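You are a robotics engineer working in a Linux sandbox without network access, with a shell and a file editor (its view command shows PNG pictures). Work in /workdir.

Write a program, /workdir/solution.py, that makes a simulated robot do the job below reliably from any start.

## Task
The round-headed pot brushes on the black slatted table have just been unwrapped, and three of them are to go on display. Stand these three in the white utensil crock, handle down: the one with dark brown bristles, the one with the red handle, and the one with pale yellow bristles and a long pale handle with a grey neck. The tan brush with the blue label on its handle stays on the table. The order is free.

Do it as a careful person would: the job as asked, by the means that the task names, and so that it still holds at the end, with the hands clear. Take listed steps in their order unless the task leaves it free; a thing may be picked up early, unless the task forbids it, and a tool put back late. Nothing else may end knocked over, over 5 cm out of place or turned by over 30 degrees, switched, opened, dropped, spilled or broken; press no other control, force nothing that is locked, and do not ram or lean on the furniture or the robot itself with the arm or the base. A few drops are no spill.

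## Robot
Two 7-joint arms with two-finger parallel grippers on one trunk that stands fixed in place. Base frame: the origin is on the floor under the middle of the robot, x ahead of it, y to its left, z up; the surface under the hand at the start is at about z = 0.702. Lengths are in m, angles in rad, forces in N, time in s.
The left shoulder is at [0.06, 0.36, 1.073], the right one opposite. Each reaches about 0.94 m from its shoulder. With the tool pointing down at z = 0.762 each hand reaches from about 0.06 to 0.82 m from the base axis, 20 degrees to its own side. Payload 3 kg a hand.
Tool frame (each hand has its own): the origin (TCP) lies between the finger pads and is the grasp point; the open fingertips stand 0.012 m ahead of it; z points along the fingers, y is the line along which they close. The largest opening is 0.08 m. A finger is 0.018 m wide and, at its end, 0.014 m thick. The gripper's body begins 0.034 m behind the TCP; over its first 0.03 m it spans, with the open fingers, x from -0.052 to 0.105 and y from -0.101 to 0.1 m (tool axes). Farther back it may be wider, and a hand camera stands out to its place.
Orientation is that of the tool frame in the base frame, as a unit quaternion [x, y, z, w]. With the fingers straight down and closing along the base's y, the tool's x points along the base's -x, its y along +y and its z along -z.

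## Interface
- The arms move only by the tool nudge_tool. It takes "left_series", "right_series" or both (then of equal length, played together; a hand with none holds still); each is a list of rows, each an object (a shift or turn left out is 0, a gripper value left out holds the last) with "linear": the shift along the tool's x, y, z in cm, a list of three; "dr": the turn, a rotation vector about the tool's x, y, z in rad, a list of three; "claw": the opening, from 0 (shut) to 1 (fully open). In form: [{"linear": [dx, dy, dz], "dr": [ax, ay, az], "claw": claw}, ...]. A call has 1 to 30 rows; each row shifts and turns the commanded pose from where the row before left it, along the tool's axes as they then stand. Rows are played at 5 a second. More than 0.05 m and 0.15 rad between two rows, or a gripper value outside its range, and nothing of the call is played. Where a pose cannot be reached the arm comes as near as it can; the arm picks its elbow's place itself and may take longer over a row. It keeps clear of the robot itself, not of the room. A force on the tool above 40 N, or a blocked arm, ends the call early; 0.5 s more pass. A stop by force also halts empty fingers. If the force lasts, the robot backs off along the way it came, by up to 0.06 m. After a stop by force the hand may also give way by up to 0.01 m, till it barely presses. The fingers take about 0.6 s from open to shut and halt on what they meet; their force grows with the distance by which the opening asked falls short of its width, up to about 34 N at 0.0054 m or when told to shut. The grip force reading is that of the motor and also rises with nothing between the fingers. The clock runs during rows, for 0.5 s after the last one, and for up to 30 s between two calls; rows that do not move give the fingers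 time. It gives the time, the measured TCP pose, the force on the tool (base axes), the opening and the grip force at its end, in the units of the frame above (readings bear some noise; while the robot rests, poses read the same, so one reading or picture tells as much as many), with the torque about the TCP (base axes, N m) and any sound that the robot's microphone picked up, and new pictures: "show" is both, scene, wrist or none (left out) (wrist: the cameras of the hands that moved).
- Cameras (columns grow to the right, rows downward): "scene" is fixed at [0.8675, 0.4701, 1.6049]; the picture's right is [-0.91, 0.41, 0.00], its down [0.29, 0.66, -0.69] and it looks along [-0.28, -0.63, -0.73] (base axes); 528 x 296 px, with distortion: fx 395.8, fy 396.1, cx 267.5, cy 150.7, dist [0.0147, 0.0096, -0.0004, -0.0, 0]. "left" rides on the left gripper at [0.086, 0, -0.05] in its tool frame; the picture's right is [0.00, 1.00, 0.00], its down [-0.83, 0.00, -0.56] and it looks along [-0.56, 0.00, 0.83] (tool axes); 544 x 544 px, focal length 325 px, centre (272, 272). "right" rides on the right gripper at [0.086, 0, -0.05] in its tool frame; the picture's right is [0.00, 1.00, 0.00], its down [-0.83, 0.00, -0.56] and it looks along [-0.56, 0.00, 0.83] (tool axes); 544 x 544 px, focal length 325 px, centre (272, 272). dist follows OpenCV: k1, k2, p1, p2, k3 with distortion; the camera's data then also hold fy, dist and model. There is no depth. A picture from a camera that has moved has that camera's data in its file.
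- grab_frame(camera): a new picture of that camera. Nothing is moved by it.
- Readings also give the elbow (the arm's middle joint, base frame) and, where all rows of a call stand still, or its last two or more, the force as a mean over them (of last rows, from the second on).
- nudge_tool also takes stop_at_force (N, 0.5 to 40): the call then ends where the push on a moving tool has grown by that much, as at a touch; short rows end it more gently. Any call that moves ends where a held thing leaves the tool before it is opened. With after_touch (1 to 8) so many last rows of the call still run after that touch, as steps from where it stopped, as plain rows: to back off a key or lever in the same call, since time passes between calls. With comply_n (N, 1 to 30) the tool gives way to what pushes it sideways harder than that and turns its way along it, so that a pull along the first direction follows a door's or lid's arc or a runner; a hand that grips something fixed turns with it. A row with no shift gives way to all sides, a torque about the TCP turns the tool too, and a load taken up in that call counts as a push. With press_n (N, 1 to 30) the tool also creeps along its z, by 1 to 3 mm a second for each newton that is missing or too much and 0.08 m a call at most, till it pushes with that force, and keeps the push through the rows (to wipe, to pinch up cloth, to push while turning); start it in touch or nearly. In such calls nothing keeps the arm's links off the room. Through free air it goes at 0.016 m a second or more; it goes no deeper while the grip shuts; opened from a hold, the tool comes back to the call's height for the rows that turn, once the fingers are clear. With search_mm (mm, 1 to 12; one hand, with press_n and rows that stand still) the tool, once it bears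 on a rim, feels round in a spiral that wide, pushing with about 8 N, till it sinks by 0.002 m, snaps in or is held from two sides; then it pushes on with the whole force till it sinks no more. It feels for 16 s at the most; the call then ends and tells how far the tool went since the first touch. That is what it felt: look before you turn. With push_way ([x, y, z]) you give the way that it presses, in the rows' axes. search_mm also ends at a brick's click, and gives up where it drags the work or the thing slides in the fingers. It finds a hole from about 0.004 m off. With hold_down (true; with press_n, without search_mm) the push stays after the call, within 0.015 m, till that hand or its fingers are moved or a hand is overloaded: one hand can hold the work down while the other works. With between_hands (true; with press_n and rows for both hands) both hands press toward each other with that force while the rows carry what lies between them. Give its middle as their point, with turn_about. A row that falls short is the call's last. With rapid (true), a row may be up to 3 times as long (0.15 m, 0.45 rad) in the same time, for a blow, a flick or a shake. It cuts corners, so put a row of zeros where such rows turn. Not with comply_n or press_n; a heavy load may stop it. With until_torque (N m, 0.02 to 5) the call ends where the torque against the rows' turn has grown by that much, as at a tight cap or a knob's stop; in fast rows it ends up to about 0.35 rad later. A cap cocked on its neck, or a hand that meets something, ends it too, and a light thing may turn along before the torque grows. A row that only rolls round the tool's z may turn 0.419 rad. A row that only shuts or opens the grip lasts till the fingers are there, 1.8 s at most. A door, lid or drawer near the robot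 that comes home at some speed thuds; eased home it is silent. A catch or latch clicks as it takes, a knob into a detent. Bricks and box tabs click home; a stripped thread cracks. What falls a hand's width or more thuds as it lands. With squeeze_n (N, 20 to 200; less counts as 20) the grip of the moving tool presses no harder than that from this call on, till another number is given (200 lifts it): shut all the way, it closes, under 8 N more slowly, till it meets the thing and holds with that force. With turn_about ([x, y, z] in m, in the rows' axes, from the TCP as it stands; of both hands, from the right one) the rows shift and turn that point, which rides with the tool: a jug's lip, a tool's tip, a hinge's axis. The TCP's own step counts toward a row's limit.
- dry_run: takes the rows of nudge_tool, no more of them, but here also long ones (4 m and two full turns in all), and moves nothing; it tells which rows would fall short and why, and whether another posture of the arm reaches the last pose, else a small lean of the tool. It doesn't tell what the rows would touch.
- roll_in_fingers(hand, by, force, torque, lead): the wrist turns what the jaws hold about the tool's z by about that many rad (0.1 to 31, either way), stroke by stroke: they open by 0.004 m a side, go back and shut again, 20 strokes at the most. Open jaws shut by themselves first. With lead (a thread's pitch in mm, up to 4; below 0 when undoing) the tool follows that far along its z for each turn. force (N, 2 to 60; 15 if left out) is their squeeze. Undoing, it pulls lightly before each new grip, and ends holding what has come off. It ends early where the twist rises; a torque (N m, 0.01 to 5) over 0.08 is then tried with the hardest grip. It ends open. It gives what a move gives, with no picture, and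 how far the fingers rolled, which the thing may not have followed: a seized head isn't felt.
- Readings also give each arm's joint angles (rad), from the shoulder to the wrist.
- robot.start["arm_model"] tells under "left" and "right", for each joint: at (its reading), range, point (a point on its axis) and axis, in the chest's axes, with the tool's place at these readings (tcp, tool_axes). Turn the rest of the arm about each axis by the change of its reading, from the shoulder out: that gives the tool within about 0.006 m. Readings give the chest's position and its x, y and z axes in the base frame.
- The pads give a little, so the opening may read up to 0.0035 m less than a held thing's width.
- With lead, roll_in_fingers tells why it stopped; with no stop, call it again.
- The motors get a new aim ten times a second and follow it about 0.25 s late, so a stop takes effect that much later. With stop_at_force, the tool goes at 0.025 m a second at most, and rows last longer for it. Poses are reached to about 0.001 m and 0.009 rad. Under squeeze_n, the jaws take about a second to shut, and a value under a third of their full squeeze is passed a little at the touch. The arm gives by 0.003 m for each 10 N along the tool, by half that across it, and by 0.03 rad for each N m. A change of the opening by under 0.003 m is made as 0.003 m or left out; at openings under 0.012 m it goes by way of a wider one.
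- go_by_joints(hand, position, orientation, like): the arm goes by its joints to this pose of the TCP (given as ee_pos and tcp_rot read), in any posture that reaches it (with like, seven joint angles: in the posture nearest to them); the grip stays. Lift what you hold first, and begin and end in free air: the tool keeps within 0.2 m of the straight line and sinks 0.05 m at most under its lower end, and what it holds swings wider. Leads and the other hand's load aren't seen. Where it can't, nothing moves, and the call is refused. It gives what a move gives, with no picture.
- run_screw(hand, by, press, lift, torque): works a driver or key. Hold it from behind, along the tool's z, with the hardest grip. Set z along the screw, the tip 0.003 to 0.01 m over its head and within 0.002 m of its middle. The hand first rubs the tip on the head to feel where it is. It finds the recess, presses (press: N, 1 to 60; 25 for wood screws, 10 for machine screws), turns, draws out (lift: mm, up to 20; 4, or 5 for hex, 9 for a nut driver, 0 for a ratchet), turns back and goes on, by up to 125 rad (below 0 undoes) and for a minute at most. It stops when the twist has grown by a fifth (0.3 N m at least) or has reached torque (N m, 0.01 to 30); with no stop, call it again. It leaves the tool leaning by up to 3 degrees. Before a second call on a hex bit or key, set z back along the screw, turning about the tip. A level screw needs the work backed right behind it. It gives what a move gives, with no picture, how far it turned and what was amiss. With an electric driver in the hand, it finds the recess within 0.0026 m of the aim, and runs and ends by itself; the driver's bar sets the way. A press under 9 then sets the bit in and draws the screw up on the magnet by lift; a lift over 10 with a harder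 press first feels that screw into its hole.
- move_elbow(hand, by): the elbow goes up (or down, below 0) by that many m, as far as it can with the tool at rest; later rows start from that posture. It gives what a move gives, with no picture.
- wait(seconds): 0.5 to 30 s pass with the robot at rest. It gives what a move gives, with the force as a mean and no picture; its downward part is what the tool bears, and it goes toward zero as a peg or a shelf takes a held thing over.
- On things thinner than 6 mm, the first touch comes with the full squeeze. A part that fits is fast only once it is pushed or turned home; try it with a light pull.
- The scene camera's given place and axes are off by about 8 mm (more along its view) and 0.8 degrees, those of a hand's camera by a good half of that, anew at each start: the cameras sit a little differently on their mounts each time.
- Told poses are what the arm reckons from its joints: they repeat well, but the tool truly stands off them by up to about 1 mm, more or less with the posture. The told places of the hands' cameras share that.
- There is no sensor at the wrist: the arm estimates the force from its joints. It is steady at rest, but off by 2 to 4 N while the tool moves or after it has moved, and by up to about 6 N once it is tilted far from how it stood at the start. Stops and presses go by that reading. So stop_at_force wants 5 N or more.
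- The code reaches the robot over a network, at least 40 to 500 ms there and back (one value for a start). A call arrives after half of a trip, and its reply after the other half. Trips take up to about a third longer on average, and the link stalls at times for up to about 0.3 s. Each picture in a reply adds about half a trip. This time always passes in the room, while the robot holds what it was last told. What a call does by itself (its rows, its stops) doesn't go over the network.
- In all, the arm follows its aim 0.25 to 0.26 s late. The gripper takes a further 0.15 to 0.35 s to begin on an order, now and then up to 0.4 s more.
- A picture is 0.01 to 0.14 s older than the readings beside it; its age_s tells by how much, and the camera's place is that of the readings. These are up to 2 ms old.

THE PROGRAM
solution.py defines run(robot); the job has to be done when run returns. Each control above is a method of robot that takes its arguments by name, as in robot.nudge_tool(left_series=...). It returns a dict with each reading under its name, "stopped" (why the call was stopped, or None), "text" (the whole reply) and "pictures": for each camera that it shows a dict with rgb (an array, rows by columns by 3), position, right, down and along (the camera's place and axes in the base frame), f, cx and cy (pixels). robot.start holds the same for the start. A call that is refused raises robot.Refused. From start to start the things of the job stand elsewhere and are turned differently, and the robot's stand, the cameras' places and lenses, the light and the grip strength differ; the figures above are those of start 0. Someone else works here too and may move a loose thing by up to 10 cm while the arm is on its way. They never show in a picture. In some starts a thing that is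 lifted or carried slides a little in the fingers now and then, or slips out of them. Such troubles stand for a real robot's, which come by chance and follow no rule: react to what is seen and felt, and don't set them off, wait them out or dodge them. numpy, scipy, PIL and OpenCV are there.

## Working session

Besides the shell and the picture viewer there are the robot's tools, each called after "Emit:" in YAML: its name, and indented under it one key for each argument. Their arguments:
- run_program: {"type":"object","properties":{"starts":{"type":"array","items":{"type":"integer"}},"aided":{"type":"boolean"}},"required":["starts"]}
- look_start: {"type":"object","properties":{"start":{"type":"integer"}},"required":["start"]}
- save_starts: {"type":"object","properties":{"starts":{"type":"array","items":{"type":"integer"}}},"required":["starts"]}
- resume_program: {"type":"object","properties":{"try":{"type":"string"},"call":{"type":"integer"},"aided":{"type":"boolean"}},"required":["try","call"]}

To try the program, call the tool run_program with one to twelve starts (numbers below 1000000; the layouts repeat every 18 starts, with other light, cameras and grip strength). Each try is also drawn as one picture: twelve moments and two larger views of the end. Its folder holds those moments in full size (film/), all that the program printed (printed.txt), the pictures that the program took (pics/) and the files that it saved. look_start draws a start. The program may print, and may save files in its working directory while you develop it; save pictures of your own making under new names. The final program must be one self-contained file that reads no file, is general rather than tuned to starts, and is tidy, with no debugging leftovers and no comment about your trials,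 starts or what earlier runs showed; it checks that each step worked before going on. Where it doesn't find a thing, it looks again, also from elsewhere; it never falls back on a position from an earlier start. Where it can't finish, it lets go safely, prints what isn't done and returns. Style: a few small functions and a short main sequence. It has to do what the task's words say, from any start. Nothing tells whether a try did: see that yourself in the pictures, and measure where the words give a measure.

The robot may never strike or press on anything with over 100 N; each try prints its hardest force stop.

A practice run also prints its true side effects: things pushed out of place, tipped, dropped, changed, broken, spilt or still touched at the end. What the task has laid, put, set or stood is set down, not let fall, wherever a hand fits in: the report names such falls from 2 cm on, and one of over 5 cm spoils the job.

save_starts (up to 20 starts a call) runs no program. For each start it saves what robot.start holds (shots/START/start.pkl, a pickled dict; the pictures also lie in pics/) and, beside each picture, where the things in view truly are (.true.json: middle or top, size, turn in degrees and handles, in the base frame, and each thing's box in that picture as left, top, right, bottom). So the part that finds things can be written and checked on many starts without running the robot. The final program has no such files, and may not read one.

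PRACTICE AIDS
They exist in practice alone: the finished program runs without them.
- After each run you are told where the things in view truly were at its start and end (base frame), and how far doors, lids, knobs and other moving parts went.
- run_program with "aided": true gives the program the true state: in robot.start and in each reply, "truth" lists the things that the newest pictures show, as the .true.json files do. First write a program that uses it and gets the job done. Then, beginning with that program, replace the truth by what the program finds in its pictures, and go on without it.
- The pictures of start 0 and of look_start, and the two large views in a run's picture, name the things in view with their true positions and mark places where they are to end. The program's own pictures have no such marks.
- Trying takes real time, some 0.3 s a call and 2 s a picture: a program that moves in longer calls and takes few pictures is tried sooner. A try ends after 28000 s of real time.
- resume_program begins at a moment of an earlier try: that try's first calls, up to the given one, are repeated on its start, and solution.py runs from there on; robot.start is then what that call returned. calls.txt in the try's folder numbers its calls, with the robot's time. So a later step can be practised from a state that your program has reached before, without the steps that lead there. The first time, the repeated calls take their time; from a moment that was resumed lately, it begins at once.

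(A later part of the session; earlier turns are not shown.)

```bash
cd /workdir && cat src/c_move.py src/d_job.py
```

```text
# ---------------------------------------------------------------- moving

class Rig:
    """The robot with its latest readings, what it holds and what it has seen."""

    def __init__(self, robot):
        self.robot, self.now = robot, robot.start
        pictures, model = robot.start["pictures"], robot.start["arm_model"]
        self.shoulder = {hand: np.add(robot.start["chest position"], model[hand]["point"][0]) for hand in SIDE}
        self.ranges = np.array(model["left"]["range"])
        self.rest = {hand: (self.shoulder[hand] + [0.27, side * 0.27, 0.08], frame(-X - side * Y, -UP))
                     for hand, side in SIDE.items()}
        self.mount = {hand: mount_error(pictures[hand], self.pose(hand), self.width(hand)) for hand in SIDE}
        self.overview = View(pictures["scene"])
        self.load = {}          # hand: (brush, its pose in the tool's frame)
        self.crock = None       # the middle of its rim
        self.lying = {}         # brush: its pose when last seen on the table
        self.offered = set()    # the brushes that have been brought over the crock
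        self.standing = {}      # brush: its pose from the middle of the crock's rim
        self.blocked = []       # the places that the tool was kept from reaching

    def pose(self, hand):
        return np.array(self.now[hand + "_ee_pos"]), Rotation.from_quat(self.now[hand + "_tcp_rot"]).as_matrix()

    def width(self, hand):
        return self.now[hand + "_grip_width"]

    def look(self, camera):
        picture = self.robot.grab_frame(camera=camera)["pictures"][camera]
        return View(picture, self.mount.get(camera, np.zeros(3)))

    def command(self, control, **arguments):
        """Call a control, and notice if a brush has left the fingers."""
        self.now = control(**arguments)
        for hand in [hand for hand in self.load if self.width(hand) < 0.008]:
            del self.load[hand]
            raise Setback("it slipped out of the fingers")

    def grip(self, hand, opening):
        if opening > 0:
            self.load.pop(hand, None)
        self.command(self.robot.nudge_tool, **{hand + "_series": [{"claw": min(opening / 0.08, 1.0)}] * 3})
        return self.width(hand)

    def advance(self, hand, goal, step=0.04, **stops):
        """Move the tool straight toward a pose; the distance that is left."""
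        place, axes = self.pose(hand)
        shift, twist = goal[0] - place, Rotation.from_matrix(axes.T @ goal[1]).as_rotvec()
        count = int(max(np.linalg.norm(shift) / step, np.linalg.norm(twist) / 0.12)) + 1
        rows = [{"linear": (100 * shift @ axes @ turn(twist * row / count) / count).tolist(),
                 "dr": (twist / count).tolist()} for row in range(count)]
        for first in range(0, count, 30):
            self.command(self.robot.nudge_tool, **{hand + "_series": rows[first:first + 30]}, **stops)
            if self.now["stopped"]:
                break
        return np.linalg.norm(goal[0] - self.pose(hand)[0])

    def glide(self, hand, goal, **options):
        if self.advance(hand, goal, **options) > 0.006:
            self.blocked.append(goal[0])
            raise Setback("the hand was held up")

    def travel(self, hand, goal):
        """Go to a pose, elbow up, by a way that passes over the crock and its brushes."""
        start, end = (aloft(self, pose, self.load.get(hand)) for pose in (self.pose(hand), goal))
        if start[0][2] > self.pose(hand)[0][2] + 0.02:
            self.advance(hand, start)
        angles = posture(self, hand, (end[0][None], end[1][None]))[-1][0]
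        try:
            self.command(self.robot.go_by_joints, hand=hand, position=end[0].tolist(),
                         orientation=Rotation.from_matrix(end[1]).as_quat().tolist(), like=angles.tolist())
        except self.robot.Refused:
            self.glide(hand, end)
        if np.linalg.norm(goal[0] - self.pose(hand)[0]) > 0.004:
            self.glide(hand, goal)

    def parked(self, hand):
        return np.linalg.norm(self.pose(hand)[0] - self.rest[hand][0]) < 0.02

    def park(self, hand):
        if not self.parked(hand):
            self.travel(hand, self.rest[hand])

    def withdraw(self, hand):
        """Open the fingers if they are shut, draw them back and park the hand."""
        if not self.parked(hand):
            if hand in self.load or self.width(hand) < 0.03:
                self.grip(hand, 0.045)
            self.advance(hand, shifted(self.pose(hand), -0.1 * UP))
            self.park(hand)


# ---------------------------------------------------------------- planning

def brush_balls(brush):
    return np.vstack([np.column_stack([HEAD_RING * circle(8), np.full(8, HEAD_TUBE)]),
                      np.linspace([-0.04, 0, 0, 0.009], [0.009 - brush.tip, 0, 0, 0.009], 12)])


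def hand_balls(load):
    return np.vstack([FINGERS, PALM] + ([placed(brush_balls(load[0]), load[1])] if load else []))


def lowest(balls):
    return (balls[..., 2] - balls[..., 3]).min(axis=-1)


def obstacles(rig):
    """The crock's upper half and the upper part of each brush in it, as sets of balls."""
    if rig.crock is None:
        return []
    wall = np.vstack([(CROCK_RADIUS - 0.004) * circle(24) - depth * UP for depth in (0.004, 0.04, 0.08)])
    brushes = [placed(brush_balls(brush), pose) for brush, pose in rig.standing.items()]
    sets = [np.column_stack([wall, np.full(len(wall), 0.004)])] + [balls[balls[:, 2] > -0.055] for balls in brushes]
    return [balls + [*rig.crock, 0] for balls in sets]


def aloft(rig, tool, load, way=UP):
    """The tool's pose moved this way until it and its load are higher than all that is in the crock."""
    inside = [brush for brush in rig.offered if not load or brush != load[0]]
    top = max([CROCK_RIM] + [CROCK_FLOOR + brush.tip + HEAD_RING + HEAD_TUBE for brush in inside])
    rise = np.maximum(top + 0.04 - lowest(placed(hand_balls(load), tool)), 0)
    return tool[0] + rise[..., None] * way / way[..., 2:], tool[1]


def shortfall(values, enough, least):
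    """A cost that is 0 from `enough` up and 1 at `least`, and rises steeply below that."""
    return (np.maximum(enough - values, 0) / (enough - least)) ** 3


def joint_angles(rig, hand, tools, elbow, hinge, fore):
    """The seven angles of an arm, from its elbow's place and axis and its forearm's axis."""
    upper, axis = unit(elbow + UPPER_SKEW * np.cross(hinge, elbow)), tools[1][..., 2]
    lift = unit(np.cross(UP, upper))
    lift *= np.sign(np.sum(lift * hinge, axis=-1, keepdims=True))
    chain = Y, UP, lift, upper, hinge, fore, unit(np.cross(fore, axis)), axis, tools[1][..., 1]
    axes = np.stack(np.broadcast_arrays(*chain), axis=-2)
    before, about, after = axes[..., :-2, :], axes[..., 1:-1, :], axes[..., 2:, :]
    angles = np.arctan2(np.sum(np.cross(before, after) * about, axis=-1), np.sum(before * after, axis=-1))
    angles[..., ::2] *= -SIDE[hand]
    least = rig.ranges.mean(axis=1) - np.pi
    return least + (angles - least) % (2 * np.pi)


def posture(rig, hand, tools):
    """For each pose the cost of reaching it, and the wrist, the elbow and the joint angles that do so best."""
    swing, axis = np.linspace(-0.9, 0.9, 7)[:, None, None], tools[1][..., 2]
    fore = heel = tools[0] - HAND_LENGTH * axis - rig.shoulder[hand]
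    for _ in range(4):
        wrist = heel - WRIST_OFFSET * across(fore, axis)
        line, span = unit(wrist), np.linalg.norm(wrist, axis=-1, keepdims=True)
        raised = np.cos(swing) * across(UP, line) + np.sin(swing) * unit(np.cross(line, UP))
        foot = np.clip((UPPER_ARM ** 2 - FOREARM ** 2 + span ** 2) / (2 * span), -UPPER_ARM, UPPER_ARM)
        elbow, hinge = foot * line + np.sqrt(UPPER_ARM ** 2 - foot ** 2) * raised, np.cross(raised, line)
        fore = unit(wrist - elbow + FORE_SKEW * np.cross(hinge, wrist - elbow))
    angles = joint_angles(rig, hand, tools, elbow, hinge, fore)
    room = np.minimum(angles - rig.ranges[:, 0], rig.ranges[:, 1] - angles)
    costs = (shortfall(UPPER_ARM + FOREARM - span[..., 0], 0.05, 0.012) + shortfall(room, 0.45, 0.06).sum(axis=-1)
             + shortfall(np.linalg.norm(wrist[..., :2], axis=-1), 0.25, 0.13) + shortfall(angles[..., 5], 0.55, 0.2)
             + 0.7 * swing[..., 0] ** 2)
    best = costs.argmin(axis=0), np.arange(costs.shape[1])
    return costs[best], rig.shoulder[hand] + wrist[best], rig.shoulder[hand] + elbow[best], angles[best]


def strain(rig, hand, tools, load=None):
    """The cost of each pose: for lack of reach, and for nearness to the table, the crock and its brushes."""
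    cost, wrist, elbow, _ = posture(rig, hand, tools)
    cost += shortfall(lowest(placed(PALM, tools)) - TABLE, 0.04, 0.012)
    arm = np.linspace(wrist, elbow, 6, axis=1)
    balls = np.hstack([placed(hand_balls(load), tools), np.dstack([arm, np.full(arm.shape[:2], 0.07)])])
    for others in obstacles(rig):
        gaps = (cdist(balls[..., :3].reshape(-1, 3), others[:, :3]) - others[:, 3]).min(axis=1)
        cost += shortfall((gaps.reshape(len(balls), -1) - balls[..., 3]).min(axis=1), 0.035, 0.0)
    for place in rig.blocked:
        cost += 3 * np.exp(-np.sum((tools[0] - place) ** 2, axis=1) / 0.015 ** 2)
    return cost


def exposure(rig, places):
    """The cost of holding a brush over each place: least over the middle of a bare patch of table."""
    around = np.vstack([radius * circle(12) for radius in (0.04, 0.09, 0.14, 0.19)])
    return 1 - rig.overview.read("black", (places * [1, 1, 0])[:, None] + around + TABLE * UP).mean(axis=1)


def cheapest(poses, costs):
    """The hand and the pose with the least cost; costs is a dict by hand."""
    hand = min(costs, key=lambda hand: costs[hand].min())
    best = costs[hand].argmin()
    return hand, (poses[0][best], poses[1][best])


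# ---------------------------------------------------------------- the job

def viewpoints(rig, place, height, load=None):
    """Poses all round a place from which a hand's camera looks at it past the hand's load; a cost for their lean."""
    heading, lean, aside = grid(np.arange(16) * np.pi / 8, [0, 0.15, 0.3, 0.45], [-0.14, 0.14] if load else [0]).T
    turns = frame(-level(heading), -UP) @ turn(-lean[:, None] * Y)
    sight = turns @ [0.42, 0, -1]
    places = place - 0.065 * turns[:, :, 0] + aside[:, None] * turns[:, :, 1]
    return aloft(rig, (places + sight * (height - places[:, 2:]) / sight[:, 2:], turns), load, sight), 2 * lean ** 2


def look_down_at(rig, place):
    """A view from above, or from as near as may be, by the hand that holds a brush or else by the handier one."""
    load = next(iter(rig.load.values()), None)
    tools, liking = viewpoints(rig, place, 1.12, load)
    liking += 0.1 * tools[1][:, 0, 0] + (2 * exposure(rig, tools[0]) if load else 0)
    hand, tool = cheapest(tools, {hand: strain(rig, hand, tools, load) + liking for hand in rig.load or SIDE})
    with suppress(Setback):
        rig.park(OTHER[hand])
        rig.travel(hand, tool)
    return rig.look(hand)


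def guesses(rig, locate, last):
    """Where to look for a thing: where it last was, where the scene camera shows it, then all over."""
    if last is not None:
        yield last
    yield locate(rig.look("scene"))
    yield from grid([0.45, 0.75], [-0.15, 0.15, -0.45, 0.45], [TABLE])


def search(rig, spot, places, good):
    """Look at one place after another until the thing is seen well; the best fit, the thing and the view."""
    sightings = []
    for place in places:
        view = look_down_at(rig, place)
        sightings.append((*spot(view), view))
        if sightings[-1][0] > good:
            break
    return max(sightings, key=lambda sighting: sighting[0])


def find_crock(rig):
    """Find the crock with a hand's camera; the view."""
    quality, place, view = search(rig, spot_crock, guesses(rig, lambda view: spot_crock(view)[1], rig.crock), 0.38)
    if quality < 0.3:
        raise Setback("the crock was not found")
    rig.crock = place
    return view


def find_brush(rig, brush):
    """Find a brush on the table with a hand's camera; the view, or None if it is nowhere to be seen."""
    last = by_the_handle(brush, rig.lying[brush])[0] if brush in rig.lying else None
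    places = guesses(rig, lambda view: by_the_handle(brush, spot_brush(brush, view)[1])[0], last)
    quality, pose, view = search(rig, lambda view: spot_brush(brush, view), places, 0.65)
    if quality < 0.56:
        print(f"The {brush.name} brush was not found on the table.")
        return None
    rig.lying[brush] = pose
    return view


def survey(rig):
    """Find the crock and see which brushes stand in it, if need be from several sides."""
    view, standing = find_crock(rig), {}
    expected = [brush for brush in rig.offered if all(brush != held for held, _ in rig.load.values())]
    for aside in (0.12, -0.12, None):
        for brush in [brush for brush in expected if brush not in standing]:
            quality, (place, axes) = spot_standing(brush, view, rig.crock)
            if quality > 0.5:
                standing[brush] = place - rig.crock, axes
        if len(standing) == len(expected) or aside is None:
            break
        view = look_down_at(rig, rig.crock + aside * Y)
    rig.standing = standing


def clutter(views, tools):
    """For each pose, how much the fingertips would bear on other brushes that the views show on the table."""
    corners = grid([-0.009, 0, 0.009], [-0.032, -0.026, -0.02, 0.02, 0.026, 0.032], [0.012], [0])
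    tips = placed(corners, tools)[..., :3]
    taken = np.min([view.read("brushes", tips * [1, 1, 0] + (TABLE + 0.015) * UP) for view in views], axis=0)
    return (taken * within(tips[..., 2], (0, TABLE + 0.021), 0.006)).mean(axis=1)


def plan_grasp(rig, brush, hands, views):
    """The hand and the pose that take the lying brush by its handle, with the camera at the handle's end."""
    place, axes = rig.lying[brush]
    slide, lean, roll = grid(np.arange(-0.012, 0.045, 0.006), np.linspace(0, 0.28, 5), np.linspace(-0.35, 0.35, 9)).T
    turns = frame(-axes[:, 0], -UP) @ turn(roll[:, None] * X) @ turn(-lean[:, None] * Y)
    tools = shifted((place - (brush.grip + slide[:, None]) * axes[:, 0], turns), -0.002 * UP)
    above = aloft(rig, tools, (brush, compose(invert((tools[0][0], turns[0])), (place, axes))), -turns[:, :, 2])
    over_crock = aloft(rig, (rig.crock + 0.08 * circle(8), frame(np.tile(-X, (8, 1)), -UP)), (brush, head_grip("left")))
    liking = ((slide / 0.035) ** 2 + (lean / 0.25) ** 2 + (roll / 0.2) ** 2 + 20 * clutter(views, tools)
              + shortfall(lowest(placed(FINGERS, tools)) - TABLE, 0.002, -0.003))
    return cheapest(tools, {hand: strain(rig, hand, tools) + strain(rig, hand, above) + liking
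                            + posture(rig, OTHER[hand], over_crock)[0].mean() for hand in hands})


def look_across(rig, hand, brush):
    """Two views of the lying brush, one from each side of its handle."""
    place, axes = by_the_handle(brush, rig.lying[brush])
    tools, costs = viewpoints(rig, place, 0.96)
    asides = [aside * unit(np.cross(UP, axes[:, 0])) for aside in (-0.06, 0.06)]
    costs += sum(strain(rig, hand, (tools[0] + aside, tools[1])) for aside in asides)
    costs += 0.5 * tools[1][:, :, 0] @ axes[:, 0]
    _, (middle, heading) = cheapest(tools, {hand: costs})
    views = []
    for aside in asides:
        rig.travel(hand, (middle + aside, heading))
        views.append(rig.look(hand))
    return views


def confirm(rig, brush, views, spread):
    """Fit the lying brush to these views; it must show well in each of them."""
    rig.lying[brush] = fit_brush(brush, views, rig.lying[brush], spread, brush.grip)
    if min(match(brush_score, brush, [view], rig.lying[brush]) for view in views) < 0.45:
        del rig.lying[brush]
        raise Setback("it is no longer where it was")


def pick_up(rig, brush, view):
    """Take the brush that this view shows by its handle and lift it; the hand that holds it."""
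    hand, _ = plan_grasp(rig, brush, SIDE, [view])
    rig.park(OTHER[hand])
    rig.grip(hand, 0.036)
    views = look_across(rig, hand, brush)
    confirm(rig, brush, views, [0.008, 0.005, 0.008, 0.2, 0.06, 0.04])
    _, grasp = plan_grasp(rig, brush, [hand], views)
    rig.travel(hand, aloft(rig, grasp, None, -grasp[1][:, 2]))
    rig.glide(hand, shifted(grasp, -0.05 * UP), stop_at_force=10)
    confirm(rig, brush, views + [rig.look(hand)], [0.002, 0.003, 0.002, 0.05, 0.015, 0.015])
    _, grasp = plan_grasp(rig, brush, [hand], views)
    rig.glide(hand, grasp, stop_at_force=8)
    if not 0.011 < rig.grip(hand, 0) < 0.025:
        rig.blocked.append(grasp[0])
        raise Setback("the fingers did not close on the handle")
    rig.load[hand] = brush, compose(invert(rig.pose(hand)), rig.lying[brush])
    rig.glide(hand, shifted(grasp, -0.08 * UP), step=0.015)
    rig.advance(hand, aloft(rig, grasp, rig.load[hand], -grasp[1][:, 2]))
    return hand


def head_grip(hand):
    """A brush's pose in the frame of the tool that holds its head by the faces."""
    return HEAD_GRIP * UP, frame(-UP, -SIDE[hand] * Y)


def plan_offer(rig, giver, peeks):
    """The pose in which the giver holds the head up toward the other hand, over bare table."""
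    taker, (brush, held) = OTHER[giver], rig.load[giver]
    ahead, aside, swerve = grid(np.arange(0.4, 0.76, 0.05), np.arange(-0.5, 0.51, 0.05), [-0.5, 0, 0.5]).T
    heads = np.column_stack([ahead, aside, 0 * ahead + TABLE]), frame(level(SIDE[taker] * np.pi / 2 + swerve) + UP, UP)
    offers = aloft(rig, compose(heads, invert(held)), (brush, held))
    takes = compose(compose(offers, held), invert(head_grip(taker)))
    costs = (strain(rig, giver, offers) + strain(rig, giver, shifted(offers, -0.1 * UP)) + strain(rig, taker, takes)
             + sum(strain(rig, taker, shifted(takes, peek)) for peek in peeks) / len(peeks)
             + 3 * exposure(rig, shifted(takes, -0.03 * UP)[0]) + 0.3 * swerve ** 2)
    return cheapest(offers, {giver: costs})[1]


def hand_over(rig, giver):
    """Pass the brush to the other hand, which takes its head by the faces; that hand."""
    taker, (brush, held) = OTHER[giver], rig.load[giver]
    taken, peeks = head_grip(taker), ([0.11, 0, -0.11], [-0.03, 0, -0.1])
    rig.withdraw(taker)
    rig.travel(giver, plan_offer(rig, giver, peeks))
    rig.grip(taker, 0.08)
    pose, views = compose(rig.pose(giver), held), []
    for peek in peeks:
        (rig.glide if views else rig.travel)(taker, shifted(compose(pose, invert(taken)), peek))
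        views.append(rig.look(taker))
    pose = fit_brush(brush, views, pose, [0.01, 0.003, 0.004, 0.2, 0.1, 0.03], brush.grip)
    if min(match(head_score, brush, view, pose) for view in views) < 0.3:
        raise Setback("its head is not seen in the hand")
    rig.load[giver] = brush, compose(invert(rig.pose(giver)), pose)
    rig.glide(taker, shifted(compose(pose, invert(taken)), -0.05 * UP))
    rig.glide(taker, compose(pose, invert(taken)), stop_at_force=8)
    if not 0.025 < rig.grip(taker, 0) < 0.04:
        raise Setback("the fingers did not close on the head")
    rig.load[taker] = brush, taken
    rig.withdraw(giver)
    return taker


def plan_entry(rig, hand):
    """The pose, from the crock's rim, in which the held brush stands on the bottom, clear of the others."""
    brush, held = load = rig.load[hand]
    way, roll = grid(np.arange(36) * np.pi / 18, np.arange(12) * np.pi / 6).T
    feet = (CROCK_FLOOR - CROCK_RIM) * UP + brush.foot * level(way)
    axes = unit(brush.mouth * level(way) - feet)
    poses = feet + brush.tip * axes, frame(axes, level(way + roll))
    tools = compose((rig.crock + poses[0], poses[1]), invert(held))
    costs = sum(strain(rig, hand, (tools[0] + rise * axes, tools[1]), load) for rise in (0, 0.04, 0.08))
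    costs += strain(rig, hand, aloft(rig, tools, load, axes)) + 0.05 * tools[1][:, 0, 0] + 0.4 * np.sin(roll) ** 2
    costs += sum(3 * (level(way) @ across(place, UP) + 0.5) ** 2 for place, _ in rig.standing.values())
    return cheapest(poses, {hand: costs})[1]


def check_aim(rig, hand, swing):
    """See anew where the crock is, and how the brush hangs in the fingers; it may have swung a little."""
    (brush, held), view = rig.load[hand], rig.look(hand)
    pose = fit_brush(brush, [view], compose(rig.pose(hand), held), [0.005, 0.004, 0.001, 0.01, 0.02, swing], -HEAD_GRIP)
    rig.load[hand] = brush, compose(invert(rig.pose(hand)), pose)
    quality, place = spot_crock(view, rig.crock)
    if quality < 0.28 or np.linalg.norm(place - rig.crock) > 0.012:
        survey(rig)
        raise Setback("the crock is no longer where it was")
    rig.crock = place


def lower_into_crock(rig, hand):
    """Bring the handle's tip into the crock's mouth and down to its bottom."""
    def tool_at(rise):
        return compose((rig.crock + place + rise * axes[:, 0], axes), invert(rig.load[hand][1]))

    place, axes = plan_entry(rig, hand)
    rig.offered.add(rig.load[hand][0])
    rig.travel(hand, aloft(rig, tool_at(0), rig.load[hand], axes[:, 0]))
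    for rise, swing in ((0.135, 0.06), (0.025, 0.008)):
        check_aim(rig, hand, swing)
        if rig.advance(hand, tool_at(rise), stop_at_force=8) > 0.006:
            break
    else:
        rig.advance(hand, tool_at(-0.01), step=0.003, stop_at_force=5)
    if (rig.pose(hand)[0] - tool_at(0)[0]) @ axes[:, 0] > 0.016:
        rig.blocked.append(tool_at(0)[0])
        raise Setback("the handle did not reach the bottom")


def let_go(rig, hand):
    """Open the fingers a little and lift them off the standing brush."""
    rig.grip(hand, rig.width(hand) + 0.013)
    rig.advance(hand, (rig.pose(hand)[0] + 0.12 * UP, rig.pose(hand)[1]))


def persist(step, rig, hand):
    """Do a step with the held brush, and try it again after a setback while the hand still has it."""
    for _ in range(4):
        try:
            return step(rig, hand)
        except Setback:
            if hand not in rig.load:
                raise
    return step(rig, hand)


def put_down(rig, hand):
    """Lower the held brush to the table near where it lay, until it touches."""
    brush, held = load = rig.load[hand]
    place, axes = by_the_handle(brush, rig.lying[brush])
    swerve, roll = grid(np.arange(-6, 6) * np.pi / 6, np.arange(4) * np.pi / 2).T
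    turns = turn(swerve[:, None] * UP) @ frame(axes[:, 0] * [1, 1, 0] + 0.2 * UP, UP) @ turn(roll[:, None] * X)
    tools = compose(shifted((place + 0.02 * UP, turns), brush.grip * X), invert(held))
    _, goal = cheapest(tools, {hand: strain(rig, hand, tools, load) + np.abs(swerve)})
    rig.travel(hand, aloft(rig, goal, load))
    rig.advance(hand, (goal[0] - 0.04 * UP, goal[1]), stop_at_force=6)


def clear_hands(rig):
    """Let go of whatever is held, gently, and take both hands away."""
    for hand in sorted(SIDE, key=lambda hand: hand in rig.load):
        with suppress(Setback, rig.robot.Refused):
            if hand in rig.load:
                put_down(rig, hand)
        with suppress(Setback, rig.robot.Refused):
            rig.withdraw(hand)


def stand(rig, brush):
    """Put a brush in the crock, and begin again after a setback, until it is seen standing there."""
    for _ in range(8):
        view = None if brush in rig.standing else find_brush(rig, brush)
        if view is None:
            return
        try:
            hand = persist(hand_over, rig, pick_up(rig, brush, view))
            persist(lower_into_crock, rig, hand)
            let_go(rig, hand)
        except Setback as setback:
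            print(f"Setback with the {brush.name} brush: {setback}.")
            clear_hands(rig)
        survey(rig)


def run(robot):
    rig = Rig(robot)
    try:
        survey(rig)
        for brush in BRUSHES * 2:
            stand(rig, brush)
    except (Setback, robot.Refused) as reason:
        print(f"Stopped: {reason}.")
    clear_hands(rig)
    missing = [brush.name for brush in BRUSHES if brush not in rig.standing]
    print(f"Not done: no {' and no '.join(missing)} brush stands in the crock." if missing
          else "All three brushes stand in the crock.")
```

```bash
cd /workdir && ls && cat tmp/lg.sh tmp/sb.sh tmp/lib.py tmp/t11.py src/z_dev.py; ls runs 2>/dev/null | tail -30
```

```text
__pycache__
base.py
build.sh
ex1.py
ex2.py
ex3.py
kin.py
pics
runs
shots
solution.py
src
start0
tmp
#!/bin/bash
sed -E 's/ q \[[-0-9. ]{30,}\]//; s/  +/ /g; s/stopped in //; s/the force on the tool changed by as much as was asked.*/FORCE/; s/the held thing left the tool.*/LEFT/' /workdir/runs/*$1/log.txt | cut -c1-170
#!/bin/bash
# setbacks with context: sb.sh run lines
sed -E 's/ q \[[-0-9. ]{30,}\]//; s/  +/ /g; s/stopped in //; s/the force on the tool changed by as much as was asked.*/FORCE/; s/the held thing left the tool.*/LEFT/' /workdir/runs/*$1/log.txt | awk '!(/SETBACK/ && p){print} {p=/SETBACK/}' | grep -B${2:-3} SETBACK | cut -c1-170
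import sys,pickle,time;sys.path.insert(0,'/workdir/tmp')
import gt
exec(open('/workdir/src/a_head.py').read()+open('/workdir/src/b_see.py').read())
np.set_printoptions(precision=3,suppress=True,linewidth=200)
def px(v,P):
    l=(np.asarray(P)-v.eye)@v.axes;return l[...,:2]/np.maximum(l[...,2:],1e-3)*v.focal+v.centre
def poly(im,v,P,c,closed=False): cv2.polylines(im,[np.clip(px(v,P)*8,-1e5,1e5).astype(np.int32)],closed,c,1,cv2.LINE_AA,3)
def draw(im,v,b,pose,c=(0,255,0)):
    p,R=pose;ray=unit(p-v.eye);o=across(circle(40)@v.axes.T,ray);o=unit(o-(HEAD_TUBE+HEAD_RING*np.sqrt(np.abs(1-(o@R[:,2])**2)))[:,None]*ray/np.linalg.norm(p-v.eye))
    poly(im,v,p+HEAD_RING*across(o,R[:,2])+HEAD_TUBE*o,c,True)
    m=p-np.linspace(b.neck,b.end,8)[:,None]*R[:,0];s=unit(np.cross(R[:,0],m-v.eye))*np.linspace(*b.radii,8)[:,None]
    poly(im,v,np.vstack([m+s,(m-s)[::-1]]),c,True)
def drawc(im,v,p,c=(255,0,255)):
    poly(im,v,p+CROCK_RADIUS*circle(40),c,True);poly(im,v,p+CROCK_RADIUS*circle(40)-.16*UP,c,True)
def sheet(ims,n,path='/workdir/tmp/m.png',k=1):
    o=[]
    for im in ims:
        t=np.zeros((544,544,3),np.uint8);t[:im.shape[0],:im.shape[1]]=im if im.ndim==3 else np.dstack([im]*3);o.append(t)
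    while len(o)%n:o.append(o[0]*0)
    m=np.vstack([np.hstack(o[i:i+n]) for i in range(0,len(o),n)])
    cv2.imwrite(path,cv2.resize(m,None,fx=k,fy=k,interpolation=cv2.INTER_AREA)[...,::-1])

def loadrun(d):
    import glob
    d=glob.glob(f'/workdir/runs/*{d}')[-1] if '/' not in d else d
    P,F=pickle.load(open(d+'/log.pkl','rb'))
    for p in P: p['rgb']=cv2.imdecode(p['rgb'],1);p['position']=p.get('eye',p['position'])
    return P,F
BY={b.name:b for b in BRUSHES}

KEY={"dark brown":"coir pot","pale yellow":"nylon pot","red-handled":"red-h"}
def cerr(b,pose,p):
    t=next((t for t in p['truth'] or [] if t['name'].startswith(KEY[b.name])),None)
    return None if t is None else 1000*pose[1].T@(pose[0]-(t['size'][0]/2-.04)*pose[1][:,0]-t['centre'])
import sys,pickle;sys.path.insert(0,'/workdir/tmp')
import gt
exec(''.join(open('/workdir/src/'+f).read() for f in ('a_head.py','b_see.py','c_move.py','d_job.py')))
np.set_printoptions(precision=2,suppress=True,linewidth=200)
class R: pass
_ch=cheapest
def cheapest(p,c):
    r=_ch(p,c);COST.append(f'{r[0][0]}{c[r[0]].min():.1f}');return r
Rig.travel=lambda *a:None;Rig.look=lambda *a:None;Rig.park=lambda *a:None
def gap(rig,tool,load):
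    b=placed(hand_balls(load),tool);return [int(1000*(cdist(b[:,:3],o[:,:3])-o[:,3]-b[:,3:]).min()) for o in obstacles(rig)]
for s in map(int,sys.argv[1:]) if sys.argv[1:] else range(18):
    r=R();r.start=pickle.load(open(f'/workdir/shots/{s}/start.pkl','rb'));rig=Rig(r);H,c=gt.heap(s);rig.crock=np.r_[c[:2],.862];o=f'{s:2d}'
    for b,k in zip(BRUSHES,['coir','nylon','red']):
        COST=[];rig.load={}
        rig.lying[b]=H[k][1]-.006*unit(H[k][1]-H[k][0]),frame(H[k][1]-H[k][0],UP)
        h,g=plan_grasp(rig,b,SIDE);rig.load={h:(b,compose(invert(g),rig.lying[b]))};gc=strain(rig,h,(g[0][None],g[1][None]))[0]
        of=plan_offer(rig,h,([0.11, 0, -0.11], [-0.03, 0, -0.1]));t=OTHER[h];rig.load={t:(b,head_grip(t))}
        p,ax=plan_entry(rig,t);way=unit(p*[1,1,0]);T=compose((rig.crock+p,ax),invert(head_grip(t)));U=aloft(rig,T,rig.load[t],ax[:,0])
        pc=posture(rig,t,(np.array([T[0],U[0]]),np.array([T[1]]*2)))[0];G=np.min([gap(rig,(T[0]+x*ax[:,0],T[1]),rig.load[t]) for x in np.arange(0,.2,.01)],0)
        rig.offered.add(b)
        lean={'coir':.17,'nylon':.36,'red':.36}[k];u=unit(UP+lean*way);rig.standing[b]=(-0.151*UP-(0 if k=='coir' else .008)*way+b.tip*u,frame(u,way))
        o+=' | '+' '.join(COST)+f' g{gc:.1f} {pc} {G} {np.degrees(np.arctan2(way[1],way[0])):4.0f} r{np.degrees(np.arccos(abs(ax[:,2]@way))):.0f}'
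    print(o)


# ================================================================ development harness
import pickle, time, traceback
np.set_printoptions(precision=3, suppress=True, linewidth=250)
_LOG = open("log.txt", "w"); _PICS = []; _FITS = []; _T = {}
_KEY = {"dark brown": "coir pot", "pale yellow": "nylon pot", "red-handled": "red-h"}
def _note(*a): print(*a, file=_LOG, flush=True)
def _truth(key):
    return next((t for n, t in _T.items() if n.startswith(key)), None)
def _err(brush, pose):
    t = _truth(_KEY[brush.name])
    if not t: return ""
    return "ERR %s" % np.round(1000 * pose[1].T @ (pose[0] - (t["size"][0] / 2 - 0.04) * pose[1][:, 0] - t["centre"])).astype(int)
class _Proxy:
    def __init__(s, r): s.r = r; s.start = r.start; s.Refused = r.Refused; s.n = 0
    def __getattr__(s, name):
        def call(**kw):
            s.n += 1
            try: out = getattr(s.r, name)(**kw)
            except s.Refused as e:
                _note(s.n, name, "REFUSED", kw.get("position"), e); raise
            for t in out.get("truth") or []: _T[t["name"]] = t
            if name == "grab_frame":
                p = out["pictures"][kw["camera"]]; _PICS.append(dict(p, cam=kw["camera"], call=s.n, truth=out.get("truth"), rgb=cv2.imencode(".png", p["rgb"])[1]))
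                _note(s.n, "pic", len(_PICS) - 1, kw["camera"])
            else:
                h = kw.get("hand") or ("left" if "left_series" in kw else "right")
                _note(s.n, name[:5], h[0], "t%.0f" % out["clock"], np.array(out[h + "_ee_pos"]), "w", out[h + "_grip_width"], "F", out[h + "_wrist_force"],
                      "q", np.round(out[h + "_joint angles"], 2), ("dlike %.2f" % np.abs(np.subtract(kw["like"], out[h + "_joint angles"])).max()) if "like" in kw else "", "STOP " + out["stopped"][:90] if out["stopped"] else "",
                      "SOUND " + out["text"][out["text"].find("sound"):][:80] if "sound" in out["text"] else "")
            return out
        return call
def _wrap(name, after):
    f = globals()[name]
    def g(*a, **k):
        _wrap.depth += 1
        try: r = f(*a, **k)
        finally: _wrap.depth -= 1
        if not _wrap.depth: after(r, *a, **k)
        return r
    globals()[name] = g
_wrap.depth = 0
_vinit = View.__init__
def _vi(self, picture, *a):
    _vinit(self, picture, *a); self.n = len(_PICS) - 1
    if _PICS and "eye" not in _PICS[-1]: _PICS[-1]["eye"] = self.eye
View.__init__ = _vi
def _cerr(p):
    t = _truth("utensil"); return "ERR %s" % np.round((p - t["centre"])[:2] * 1000) if t else ""
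def _b(tag, brush, views, pose, q):
    _FITS.append((tag, brush.name, [v.n for v in views], pose)); _note("   ", tag, brush.name, "q", np.round(q, 2), pose[0], pose[1][:, 0], pose[1][:, 2], _err(brush, pose))
def _c(r, v, *a):
    _FITS.append(("crock", "", [v.n], r[1])); _note("    crock q %.2f" % r[0], r[1], _cerr(r[1]))
_wrap("spot_brush", lambda r, b, v: _b("spot", b, [v], r[1], r[0]))
_wrap("spot_standing", lambda r, b, v, c: _b("standing", b, [v], r[1], r[0]))
_wrap("fit_brush", lambda r, b, vs, *a: _b("fit", b, vs, r, [[match(s, b, v, r) for s in (head_score, handle_score)] for v in vs][-1] + [match(brush_score, b, [v], r) for v in vs]))
_wrap("spot_crock", _c)
_wrap("cheapest", lambda r, poses, costs: _note("    plan", r[0], r[1][0], "z", r[1][1][:, 2], "x", r[1][1][:, 0], {h: round(float(c.min()), 2) for h, c in costs.items()}))
def _stage(name):
    f = globals()[name]
    def g(*a, **k):
        _note("==", name, *[x.name if isinstance(x, Brush) else x for x in a[1:2]])
        try: return f(*a, **k)
        except Setback as e:
            _note("!! SETBACK in", name, e); raise
    globals()[name] = g
for _n in ("survey", "pick_up", "hand_over", "lower_into_crock", "put_down", "clear_hands"): _stage(_n)
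_run = run
def run(robot):
    try: _run(_Proxy(robot))
    except Exception: print(traceback.format_exc()[-900:]); _note(traceback.format_exc())
    finally: pickle.dump((_PICS, _FITS), open("log.pkl", "wb"))
014_start370
014_start372
014_start40404
014_start5003
014_start77777
014_start987654
015_start540
015_start541
015_start542
015_start543
015_start544
015_start545
015_start547
015_start549
015_start550
015_start553
015_start554
015_start555
016_start720
016_start721
016_start722
016_start724
016_start725
016_start726
016_start727
016_start728
016_start730
016_start731
016_start735
016_start736
```

```bash
cd /workdir && tmp/lg.sh 016_start724 | tail -150; ls runs/016_start724 runs/016_start724/film
```

```text
107 nudge l t247 [0.751 0.013 1.042] w 0.0356 F [1.8, 2.0, -0.3] 
108 go_by l t250 [0.33 0.63 1.153] w 0.0356 F [1.7, 2.2, 1.1] dlike 0.02 
== survey
 plan left [ 0.496 -0.091 1.12 ] z [ 0. 0. -1.] x [-1. 0. 0.] {'left': -0.1, 'right': -0.1}
109 go_by l t254 [ 0.496 -0.091 1.12 ] w 0.0356 F [0.7, 2.2, 2.7] dlike 0.09 
110 pic 28 left
 crock q 0.61 [ 0.539 -0.091 0.862] ERR [-2. -1.]
 standing pale yellow q 0.86 [ 0.572 -0.03 0.926] [0.146 0.287 0.947] [ 0.279 0.906 -0.318] ERR [-7 -1 -3]
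 standing dark brown q 0.98 [ 0.544 -0.116 0.845] [ 0.019 -0.07 0.997] [0.032 0.997 0.069] ERR [ 0 4 -9]
 plan right [ 0.674 -0.008 1.12 ] z [ 0. 0. -1.] x [-1. 0. 0.] {'left': -0.09, 'right': -0.1}
111 go_by l t259 [0.33 0.63 1.154] w 0.0356 F [1.6, 1.0, 2.1] dlike 0.01 
112 go_by r t263 [ 0.673 -0.009 1.12 ] w 0.0452 F [0.7, 0.8, 1.7] dlike 0.01 
113 pic 29 right
 spot red-handled q 0.8 [0.873 0.035 0.723] [0.931 0.364 0.023] [-0.02 -0.012 1. ] ERR [-4 5 5]
== pick_up red-handled
 plan left [ 0.764 -0.008 0.722] z [ 0.118 -0.047 -0.992] x [-0.925 -0.369 -0.092] {'left': 1.04, 'right': 6.71}
114 go_by r t268 [ 0.33 -0.63 1.153] w 0.0452 F [0.3, -0.8, 3.1] dlike 0.02 
115 nudge l t269 [0.33 0.63 1.153] w 0.0356 F [1.6, 0.6, 1.0] 
 plan left [ 0.653 -0.003 1.036] z [ 0.149 0. -0.989] x [-0.989 0. -0.149] {'left': -0.42}
116 go_by l t273 [ 0.675 -0.059 1.037] w 0.0356 F [1.1, 2.1, 0.7] dlike 0.01 
117 pic 30 left
118 go_by l t276 [0.631 0.052 1.036] w 0.0356 F [1.8, 1.2, 1.1] dlike 0.02 
119 pic 31 left
 fit red-handled q [0.79 0.78 0.74 0.78] [0.872 0.03 0.722] [ 0.935 0.355 -0.004] [-0.024 0.075 0.997] ERR [-6 1 7]
 plan left [ 0.768 -0.01 0.725] z [ 0.123 -0.139 -0.983] x [-0.928 -0.366 -0.065] {'left': 1.25}
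120 go_by l t279 [0.729 0.035 1.042] w 0.0356 F [0.3, 2.7, 0.3] dlike 0.03 
121 nudge l t291 [ 0.766 -0.002 0.782] w 0.0356 F [2.0, 2.0, 1.2] 
!! SETBACK in pick_up the hand was held up
== clear_hands
122 nudge l t292 [0.75 0.012 0.872] w 0.0356 F [0.9, 2.1, 1.5] 
123 nudge l t294 [0.75 0.012 1.04 ] w 0.0356 F [1.7, 0.7, 0.6] 
124 go_by l t297 [0.33 0.63 1.153] w 0.0356 F [0.1, 1.9, 1.6] dlike 0.02 
== survey
 plan left [ 0.496 -0.091 1.12 ] z [ 0. 0. -1.] x [-1. 0. 0.] {'left': -0.1, 'right': -0.1}
125 go_by l t301 [ 0.496 -0.092 1.12 ] w 0.0356 F [1.5, 1.3, -0.6] dlike 0.05 
126 pic 32 left
 crock q 0.64 [ 0.539 -0.091 0.862] ERR [-2. -1.]
 standing pale yellow q 0.9 [ 0.555 -0.028 0.925] [0.01 0.239 0.971] [ 0.512 0.833 -0.21 ] ERR [12 -6 15]
 standing dark brown q 0.98 [ 0.538 -0.113 0.842] [-0.003 -0.019 1. ] [0.06 0.998 0.019] ERR [ 1 12 -10]
 plan right [ 0.672 -0.008 1.12 ] z [ 0. 0. -1.] x [-1. 0. 0.] {'left': -0.09, 'right': -0.1}
127 go_by l t306 [0.33 0.63 1.153] w 0.0356 F [2.4, 1.5, 0.9] dlike 0.02 
128 go_by r t310 [ 0.673 -0.009 1.12 ] w 0.0452 F [0.6, -0.1, 1.2] dlike 0.01 
129 pic 33 right
 spot red-handled q 0.77 [0.874 0.034 0.722] [0.932 0.362 0.022] [-0.005 -0.047 0.999] ERR [-3 5 4]
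== pick_up red-handled
 plan left [ 0.764 -0.008 0.722] z [ 0.117 -0.048 -0.992] x [-0.926 -0.366 -0.091] {'left': 0.94, 'right': 6.28}
130 go_by r t315 [ 0.331 -0.63 1.153] w 0.0452 F [0.1, 1.0, 3.0] dlike 0.02 
131 nudge l t316 [0.33 0.63 1.153] w 0.0356 F [1.4, 1.9, 1.5] 
 plan left [ 0.653 -0.004 1.036] z [ 0.149 0. -0.989] x [-0.989 0. -0.149] {'left': -0.42}
132 go_by l t320 [ 0.675 -0.059 1.036] w 0.0356 F [1.4, 1.5, 1.3] dlike 0.01 
133 pic 34 left
134 go_by l t324 [0.631 0.051 1.036] w 0.0356 F [1.3, 2.5, 0.9] dlike 0.02 
135 pic 35 left
 fit red-handled q [0.77 0.79 0.73 0.78] [0.873 0.03 0.722] [ 0.936 0.353 -0.006] [-0.004 0.028 1. ] ERR [-6 1 7]
 plan left [ 0.768 -0.009 0.725] z [ 0.155 -0.034 -0.987] x [-0.923 -0.362 -0.133] {'left': 1.09}
136 go_by l t326 [0.72 0. 1.038] w 0.0356 F [1.9, 2.6, 1.6] dlike 0.01 
137 nudge l t338 [ 0.765 -0.01 0.788] w 0.0356 F [0.1, 1.9, 1.1] 
!! SETBACK in pick_up the hand was held up
== clear_hands
138 nudge l t339 [ 0.746 -0.004 0.873] w 0.0356 F [1.3, 1.1, 0.8] 
139 nudge l t341 [ 0.745 -0.004 1.04 ] w 0.0356 F [1.5, 1.6, 0.6] 
140 go_by l t345 [0.331 0.63 1.153] w 0.0356 F [0.7, 1.3, 2.1] dlike 0.02 
== survey
 plan left [ 0.496 -0.091 1.12 ] z [ 0. 0. -1.] x [-1. 0. 0.] {'left': -0.1, 'right': -0.1}
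141 go_by l t349 [ 0.496 -0.091 1.12 ] w 0.0356 F [0.2, 2.6, -0.3] dlike 0.03 
142 pic 36 left
 crock q 0.65 [ 0.54 -0.09 0.862] ERR [-2. -1.]
 standing pale yellow q 0.91 [ 0.561 -0.022 0.907] [0.124 0.49 0.863] [ 0.118 0.856 -0.503] ERR [ 1 -1 -1]
 standing dark brown q 0.97 [ 0.541 -0.113 0.841] [-0.003 -0.032 0.999] [0.111 0.993 0.032] ERR [-1 14 -7]
 plan right [ 0.673 -0.007 1.12 ] z [ 0. 0. -1.] x [-1. 0. 0.] {'left': -0.09, 'right': -0.1}
143 go_by l t354 [0.33 0.63 1.153] w 0.0356 F [1.8, 2.4, 0.7] dlike 0.01 
144 go_by r t358 [ 0.673 -0.008 1.12 ] w 0.0452 F [0.2, 0.1, 1.0] dlike 0.02 
145 pic 37 right
 spot red-handled q 0.82 [0.871 0.035 0.724] [0.932 0.363 0.017] [-0.03 0.03 0.999] ERR [-5 6 7]
== pick_up red-handled
 plan left [ 0.768 -0.005 0.725] z [ 0.113 -0.05 -0.992] x [-0.926 -0.367 -0.087] {'left': 1.17, 'right': 4.02}
146 go_by r t363 [ 0.33 -0.63 1.153] w 0.0452 F [0.4, 0.1, 1.1] dlike 0.01 
147 nudge l t364 [0.331 0.63 1.153] w 0.0356 F [1.0, 2.4, 0.9] 
 plan left [ 0.653 -0.003 1.036] z [ 0.149 0. -0.989] x [-0.989 0. -0.149] {'left': -0.42}
148 go_by l t368 [ 0.675 -0.059 1.036] w 0.0356 F [1.1, 2.8, 0.5] dlike 0.01 
149 pic 38 left
150 go_by l t370 [0.631 0.053 1.036] w 0.0356 F [1.7, 0.3, -0.2] dlike 0.01 
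151 pic 39 left
 fit red-handled q [0.75 0.85 0.72 0.8 ] [0.872 0.03 0.723] [ 0.934 0.356 -0.002] [-0.028 0.079 0.996] ERR [-6 1 7]
 plan left [ 0.768 -0.009 0.725] z [ 0.126 -0.138 -0.982] x [-0.928 -0.367 -0.067] {'left': 1.39}
152 go_by l t374 [0.728 0.035 1.041] w 0.0356 F [1.1, 2.4, 1.6] dlike 0.02 
153 nudge l t385 [ 0.762 -0.003 0.774] w 0.0356 F [0.9, 2.3, 2.0] 
154 pic 40 left
 fit red-handled q [0.78 1. 0.77 0.8 0.89] [0.875 0.03 0.72 ] [ 0.935 0.355 -0.008] [-0.016 0.064 0.998] ERR [-4 0 4]
 plan left [ 0.771 -0.01 0.723] z [ 0.12 -0.14 -0.983] x [-0.929 -0.365 -0.061] {'left': 1.51}
155 nudge l t389 [ 0.771 -0.009 0.724] w 0.0356 F [1.9, 2.3, 3.2] 
156 nudge l t391 [ 0.77 -0.01 0.723] w 0.0184 F [2.3, 2.6, 2.9] 
157 nudge l t393 [0.761 0.002 0.8 ] w 0.0184 F [2.5, 1.6, 0.0] 
158 nudge l t395 [0.731 0.038 1.048] w 0.0176 F [2.1, 1.4, -0.2] 
== hand_over left
 plan left [ 0.6 -0.269 1.086] z [-0.108 -0.752 -0.651] x [-0.008 0.655 -0.755] {'left': 1.25}
159 go_by l t399 [ 0.6 -0.27 1.086] w 0.0176 F [1.7, 2.4, -2.0] dlike 0.05 
160 nudge r t401 [ 0.33 -0.63 1.153] w 0.08 F [-1.5, 0.7, 1.6] 
161 go_by r t404 [ 0.49 -0.442 1.256] w 0.08 F [0.1, 2.0, 0.5] dlike 0.02 
162 pic 41 right
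163 nudge r t406 [ 0.631 -0.434 1.248] w 0.08 F [-1.1, 1.1, 0.3] 
164 pic 42 right
 fit red-handled q [0.93 0. 0.8 0.47] [ 0.601 -0.349 1.163] [ 0.015 -0.676 0.737] [0.044 0.737 0.675] ERR [-4 1 2]
165 nudge r t408 [ 0.603 -0.397 1.214] w 0.08 F [0.9, 1.6, -0.9] 
166 nudge r t411 [ 0.601 -0.362 1.177] w 0.08 F [-0.6, 1.1, 2.1] 
167 nudge r t413 [ 0.601 -0.363 1.177] w 0.0328 F [-1.2, 1.8, 1.8] 
168 nudge l t415 [ 0.6 -0.269 1.086] w 0.0448 F [0.3, 1.6, 0.9] 
169 nudge l t417 [ 0.61 -0.194 1.151] w 0.0448 F [0.9, 2.0, -0.8] 
170 go_by l t421 [0.331 0.63 1.153] w 0.0448 F [1.0, 1.1, 1.9] dlike 0.02 
== lower_into_crock right
** CROCK BELIEF
 plan right [-0.036 0.013 0.043] z [-0.979 -0.178 -0.097] x [-0.105 0.038 0.994] {'right': 5.28}
171 go_by r t424 [ 0.544 -0.123 1.237] w 0.0328 F [0.0, -0.8, 1.0] dlike 0.06 
172 pic 43 right
 fit red-handled q [0.92 0.58 0.75] [ 0.545 -0.125 1.218] [-0.1 0.028 0.995] [-0.979 -0.179 -0.094] ERR [-3 0 2]
 crock q 0.62 [ 0.541 -0.089 0.862] ERR [-6. -3.]
== survey
 plan right [ 0.522 -0.289 1.237] z [ 0. 0. -1.] x [-1. 0. 0.] {'right': 0.81}
173 go_by r t428 [ 0.522 -0.289 1.237] w 0.0328 F [-0.2, 0.3, 1.5] dlike 0.01 
174 pic 44 right
 crock q 0.73 [ 0.544 -0.081 0.862] ERR [-3. 5.]
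 standing pale yellow q 0.69 [ 0.538 -0.027 0.931] [0.013 0.173 0.985] [-0.644 0.755 -0.124] ERR [16 3 18]
 standing dark brown q 0.77 [ 0.547 -0.098 0.84 ] [ 0.007 -0.044 0.999] [0.132 0.99 0.043] ERR [-2 13 6]
!! SETBACK in lower_into_crock the crock is no longer where it was
== lower_into_crock right
 plan right [0.037 0.007 0.043] z [-0.979 -0.173 0.112] x [0.11 0.019 0.994] {'right': 7.45}
175 go_by r t433 [ 0.619 -0.066 1.235] w 0.0328 F [0.4, -1.8, 0.7] dlike 0.02 
176 pic 45 right
 fit red-handled q [0.86 0.58 0.72] [ 0.615 -0.067 1.217] [0.109 0.018 0.994] [-0.977 -0.184 0.11 ] ERR [-3 1 2]
 crock q 0.75 [ 0.541 -0.089 0.862] ERR [-6. -3.]
177 nudge r t442 [ 0.596 -0.079 1.058] w 0.0328 F [0.1, 0.8, 0.6] 
178 pic 46 right
 fit red-handled q [0.94 0.41 0.68] [ 0.593 -0.082 1.043] [0.109 0.018 0.994] [-0.978 -0.179 0.111] ERR [ 1 -1 3]
 crock q 0.66 [ 0.544 -0.086 0.862] ERR [-3. -0.]
179 nudge r t448 [ 0.587 -0.075 0.944] w 0.0324 F [-0.1, 1.7, 2.1] 
180 nudge r t451 [ 0.584 -0.076 0.921] w 0.0328 F [0.4, 0.8, 1.2] STOP row 10 (right hand): FORCE
181 nudge r t453 [ 0.584 -0.076 0.921] w 0.0456 F [0.4, 0.7, 1.3] 
182 nudge r t454 [ 0.584 -0.076 1.041] w 0.0456 F [-0.9, -0.1, 1.1] 
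== survey
 plan left [ 0.5 -0.086 1.12 ] z [ 0. 0. -1.] x [-1. 0. 0.] {'left': -0.1, 'right': -0.1}
183 go_by r t457 [ 0.33 -0.63 1.154] w 0.0456 F [-0.1, 0.2, 1.6] dlike 0.01 
184 go_by l t461 [ 0.501 -0.087 1.119] w 0.0448 F [1.5, 1.7, 1.7] dlike 0.05 
185 pic 47 left
 crock q 0.65 [ 0.544 -0.088 0.862] ERR [-3. -2.]
 standing pale yellow q 0.87 [ 0.542 -0.015 0.912] [0.008 0.538 0.843] [-0.616 0.666 -0.419] ERR [ 4 -8 -2]
 standing dark brown q 0.93 [ 0.542 -0.111 0.845] [-0.01 -0.02 1. ] [0.115 0.993 0.021] ERR [ 2 12 -7]
 standing red-handled q 0.99 [ 0.598 -0.076 0.901] [0.211 0.064 0.975] [ 0.971 0.097 -0.216] ERR [-2 2 -4]
== clear_hands
186 nudge l t464 [ 0.5 -0.087 1.22 ] w 0.0448 F [0.4, 2.1, 0.4] 
187 go_by l t468 [0.33 0.63 1.153] w 0.0448 F [2.1, 2.0, 0.9] dlike 0.02 
runs/016_start724:
calls.txt
film
film.png
log.pkl
log.txt
pics
printed.txt
solution.py

runs/016_start724/film:
00_0s.png
01_17s.png
02_45s.png
03_71s.png
04_98s.png
05_129s.png
06_152s.png
07_189s.png
08_244s.png
09_306s.png
10_385s.png
11_468s.png
```

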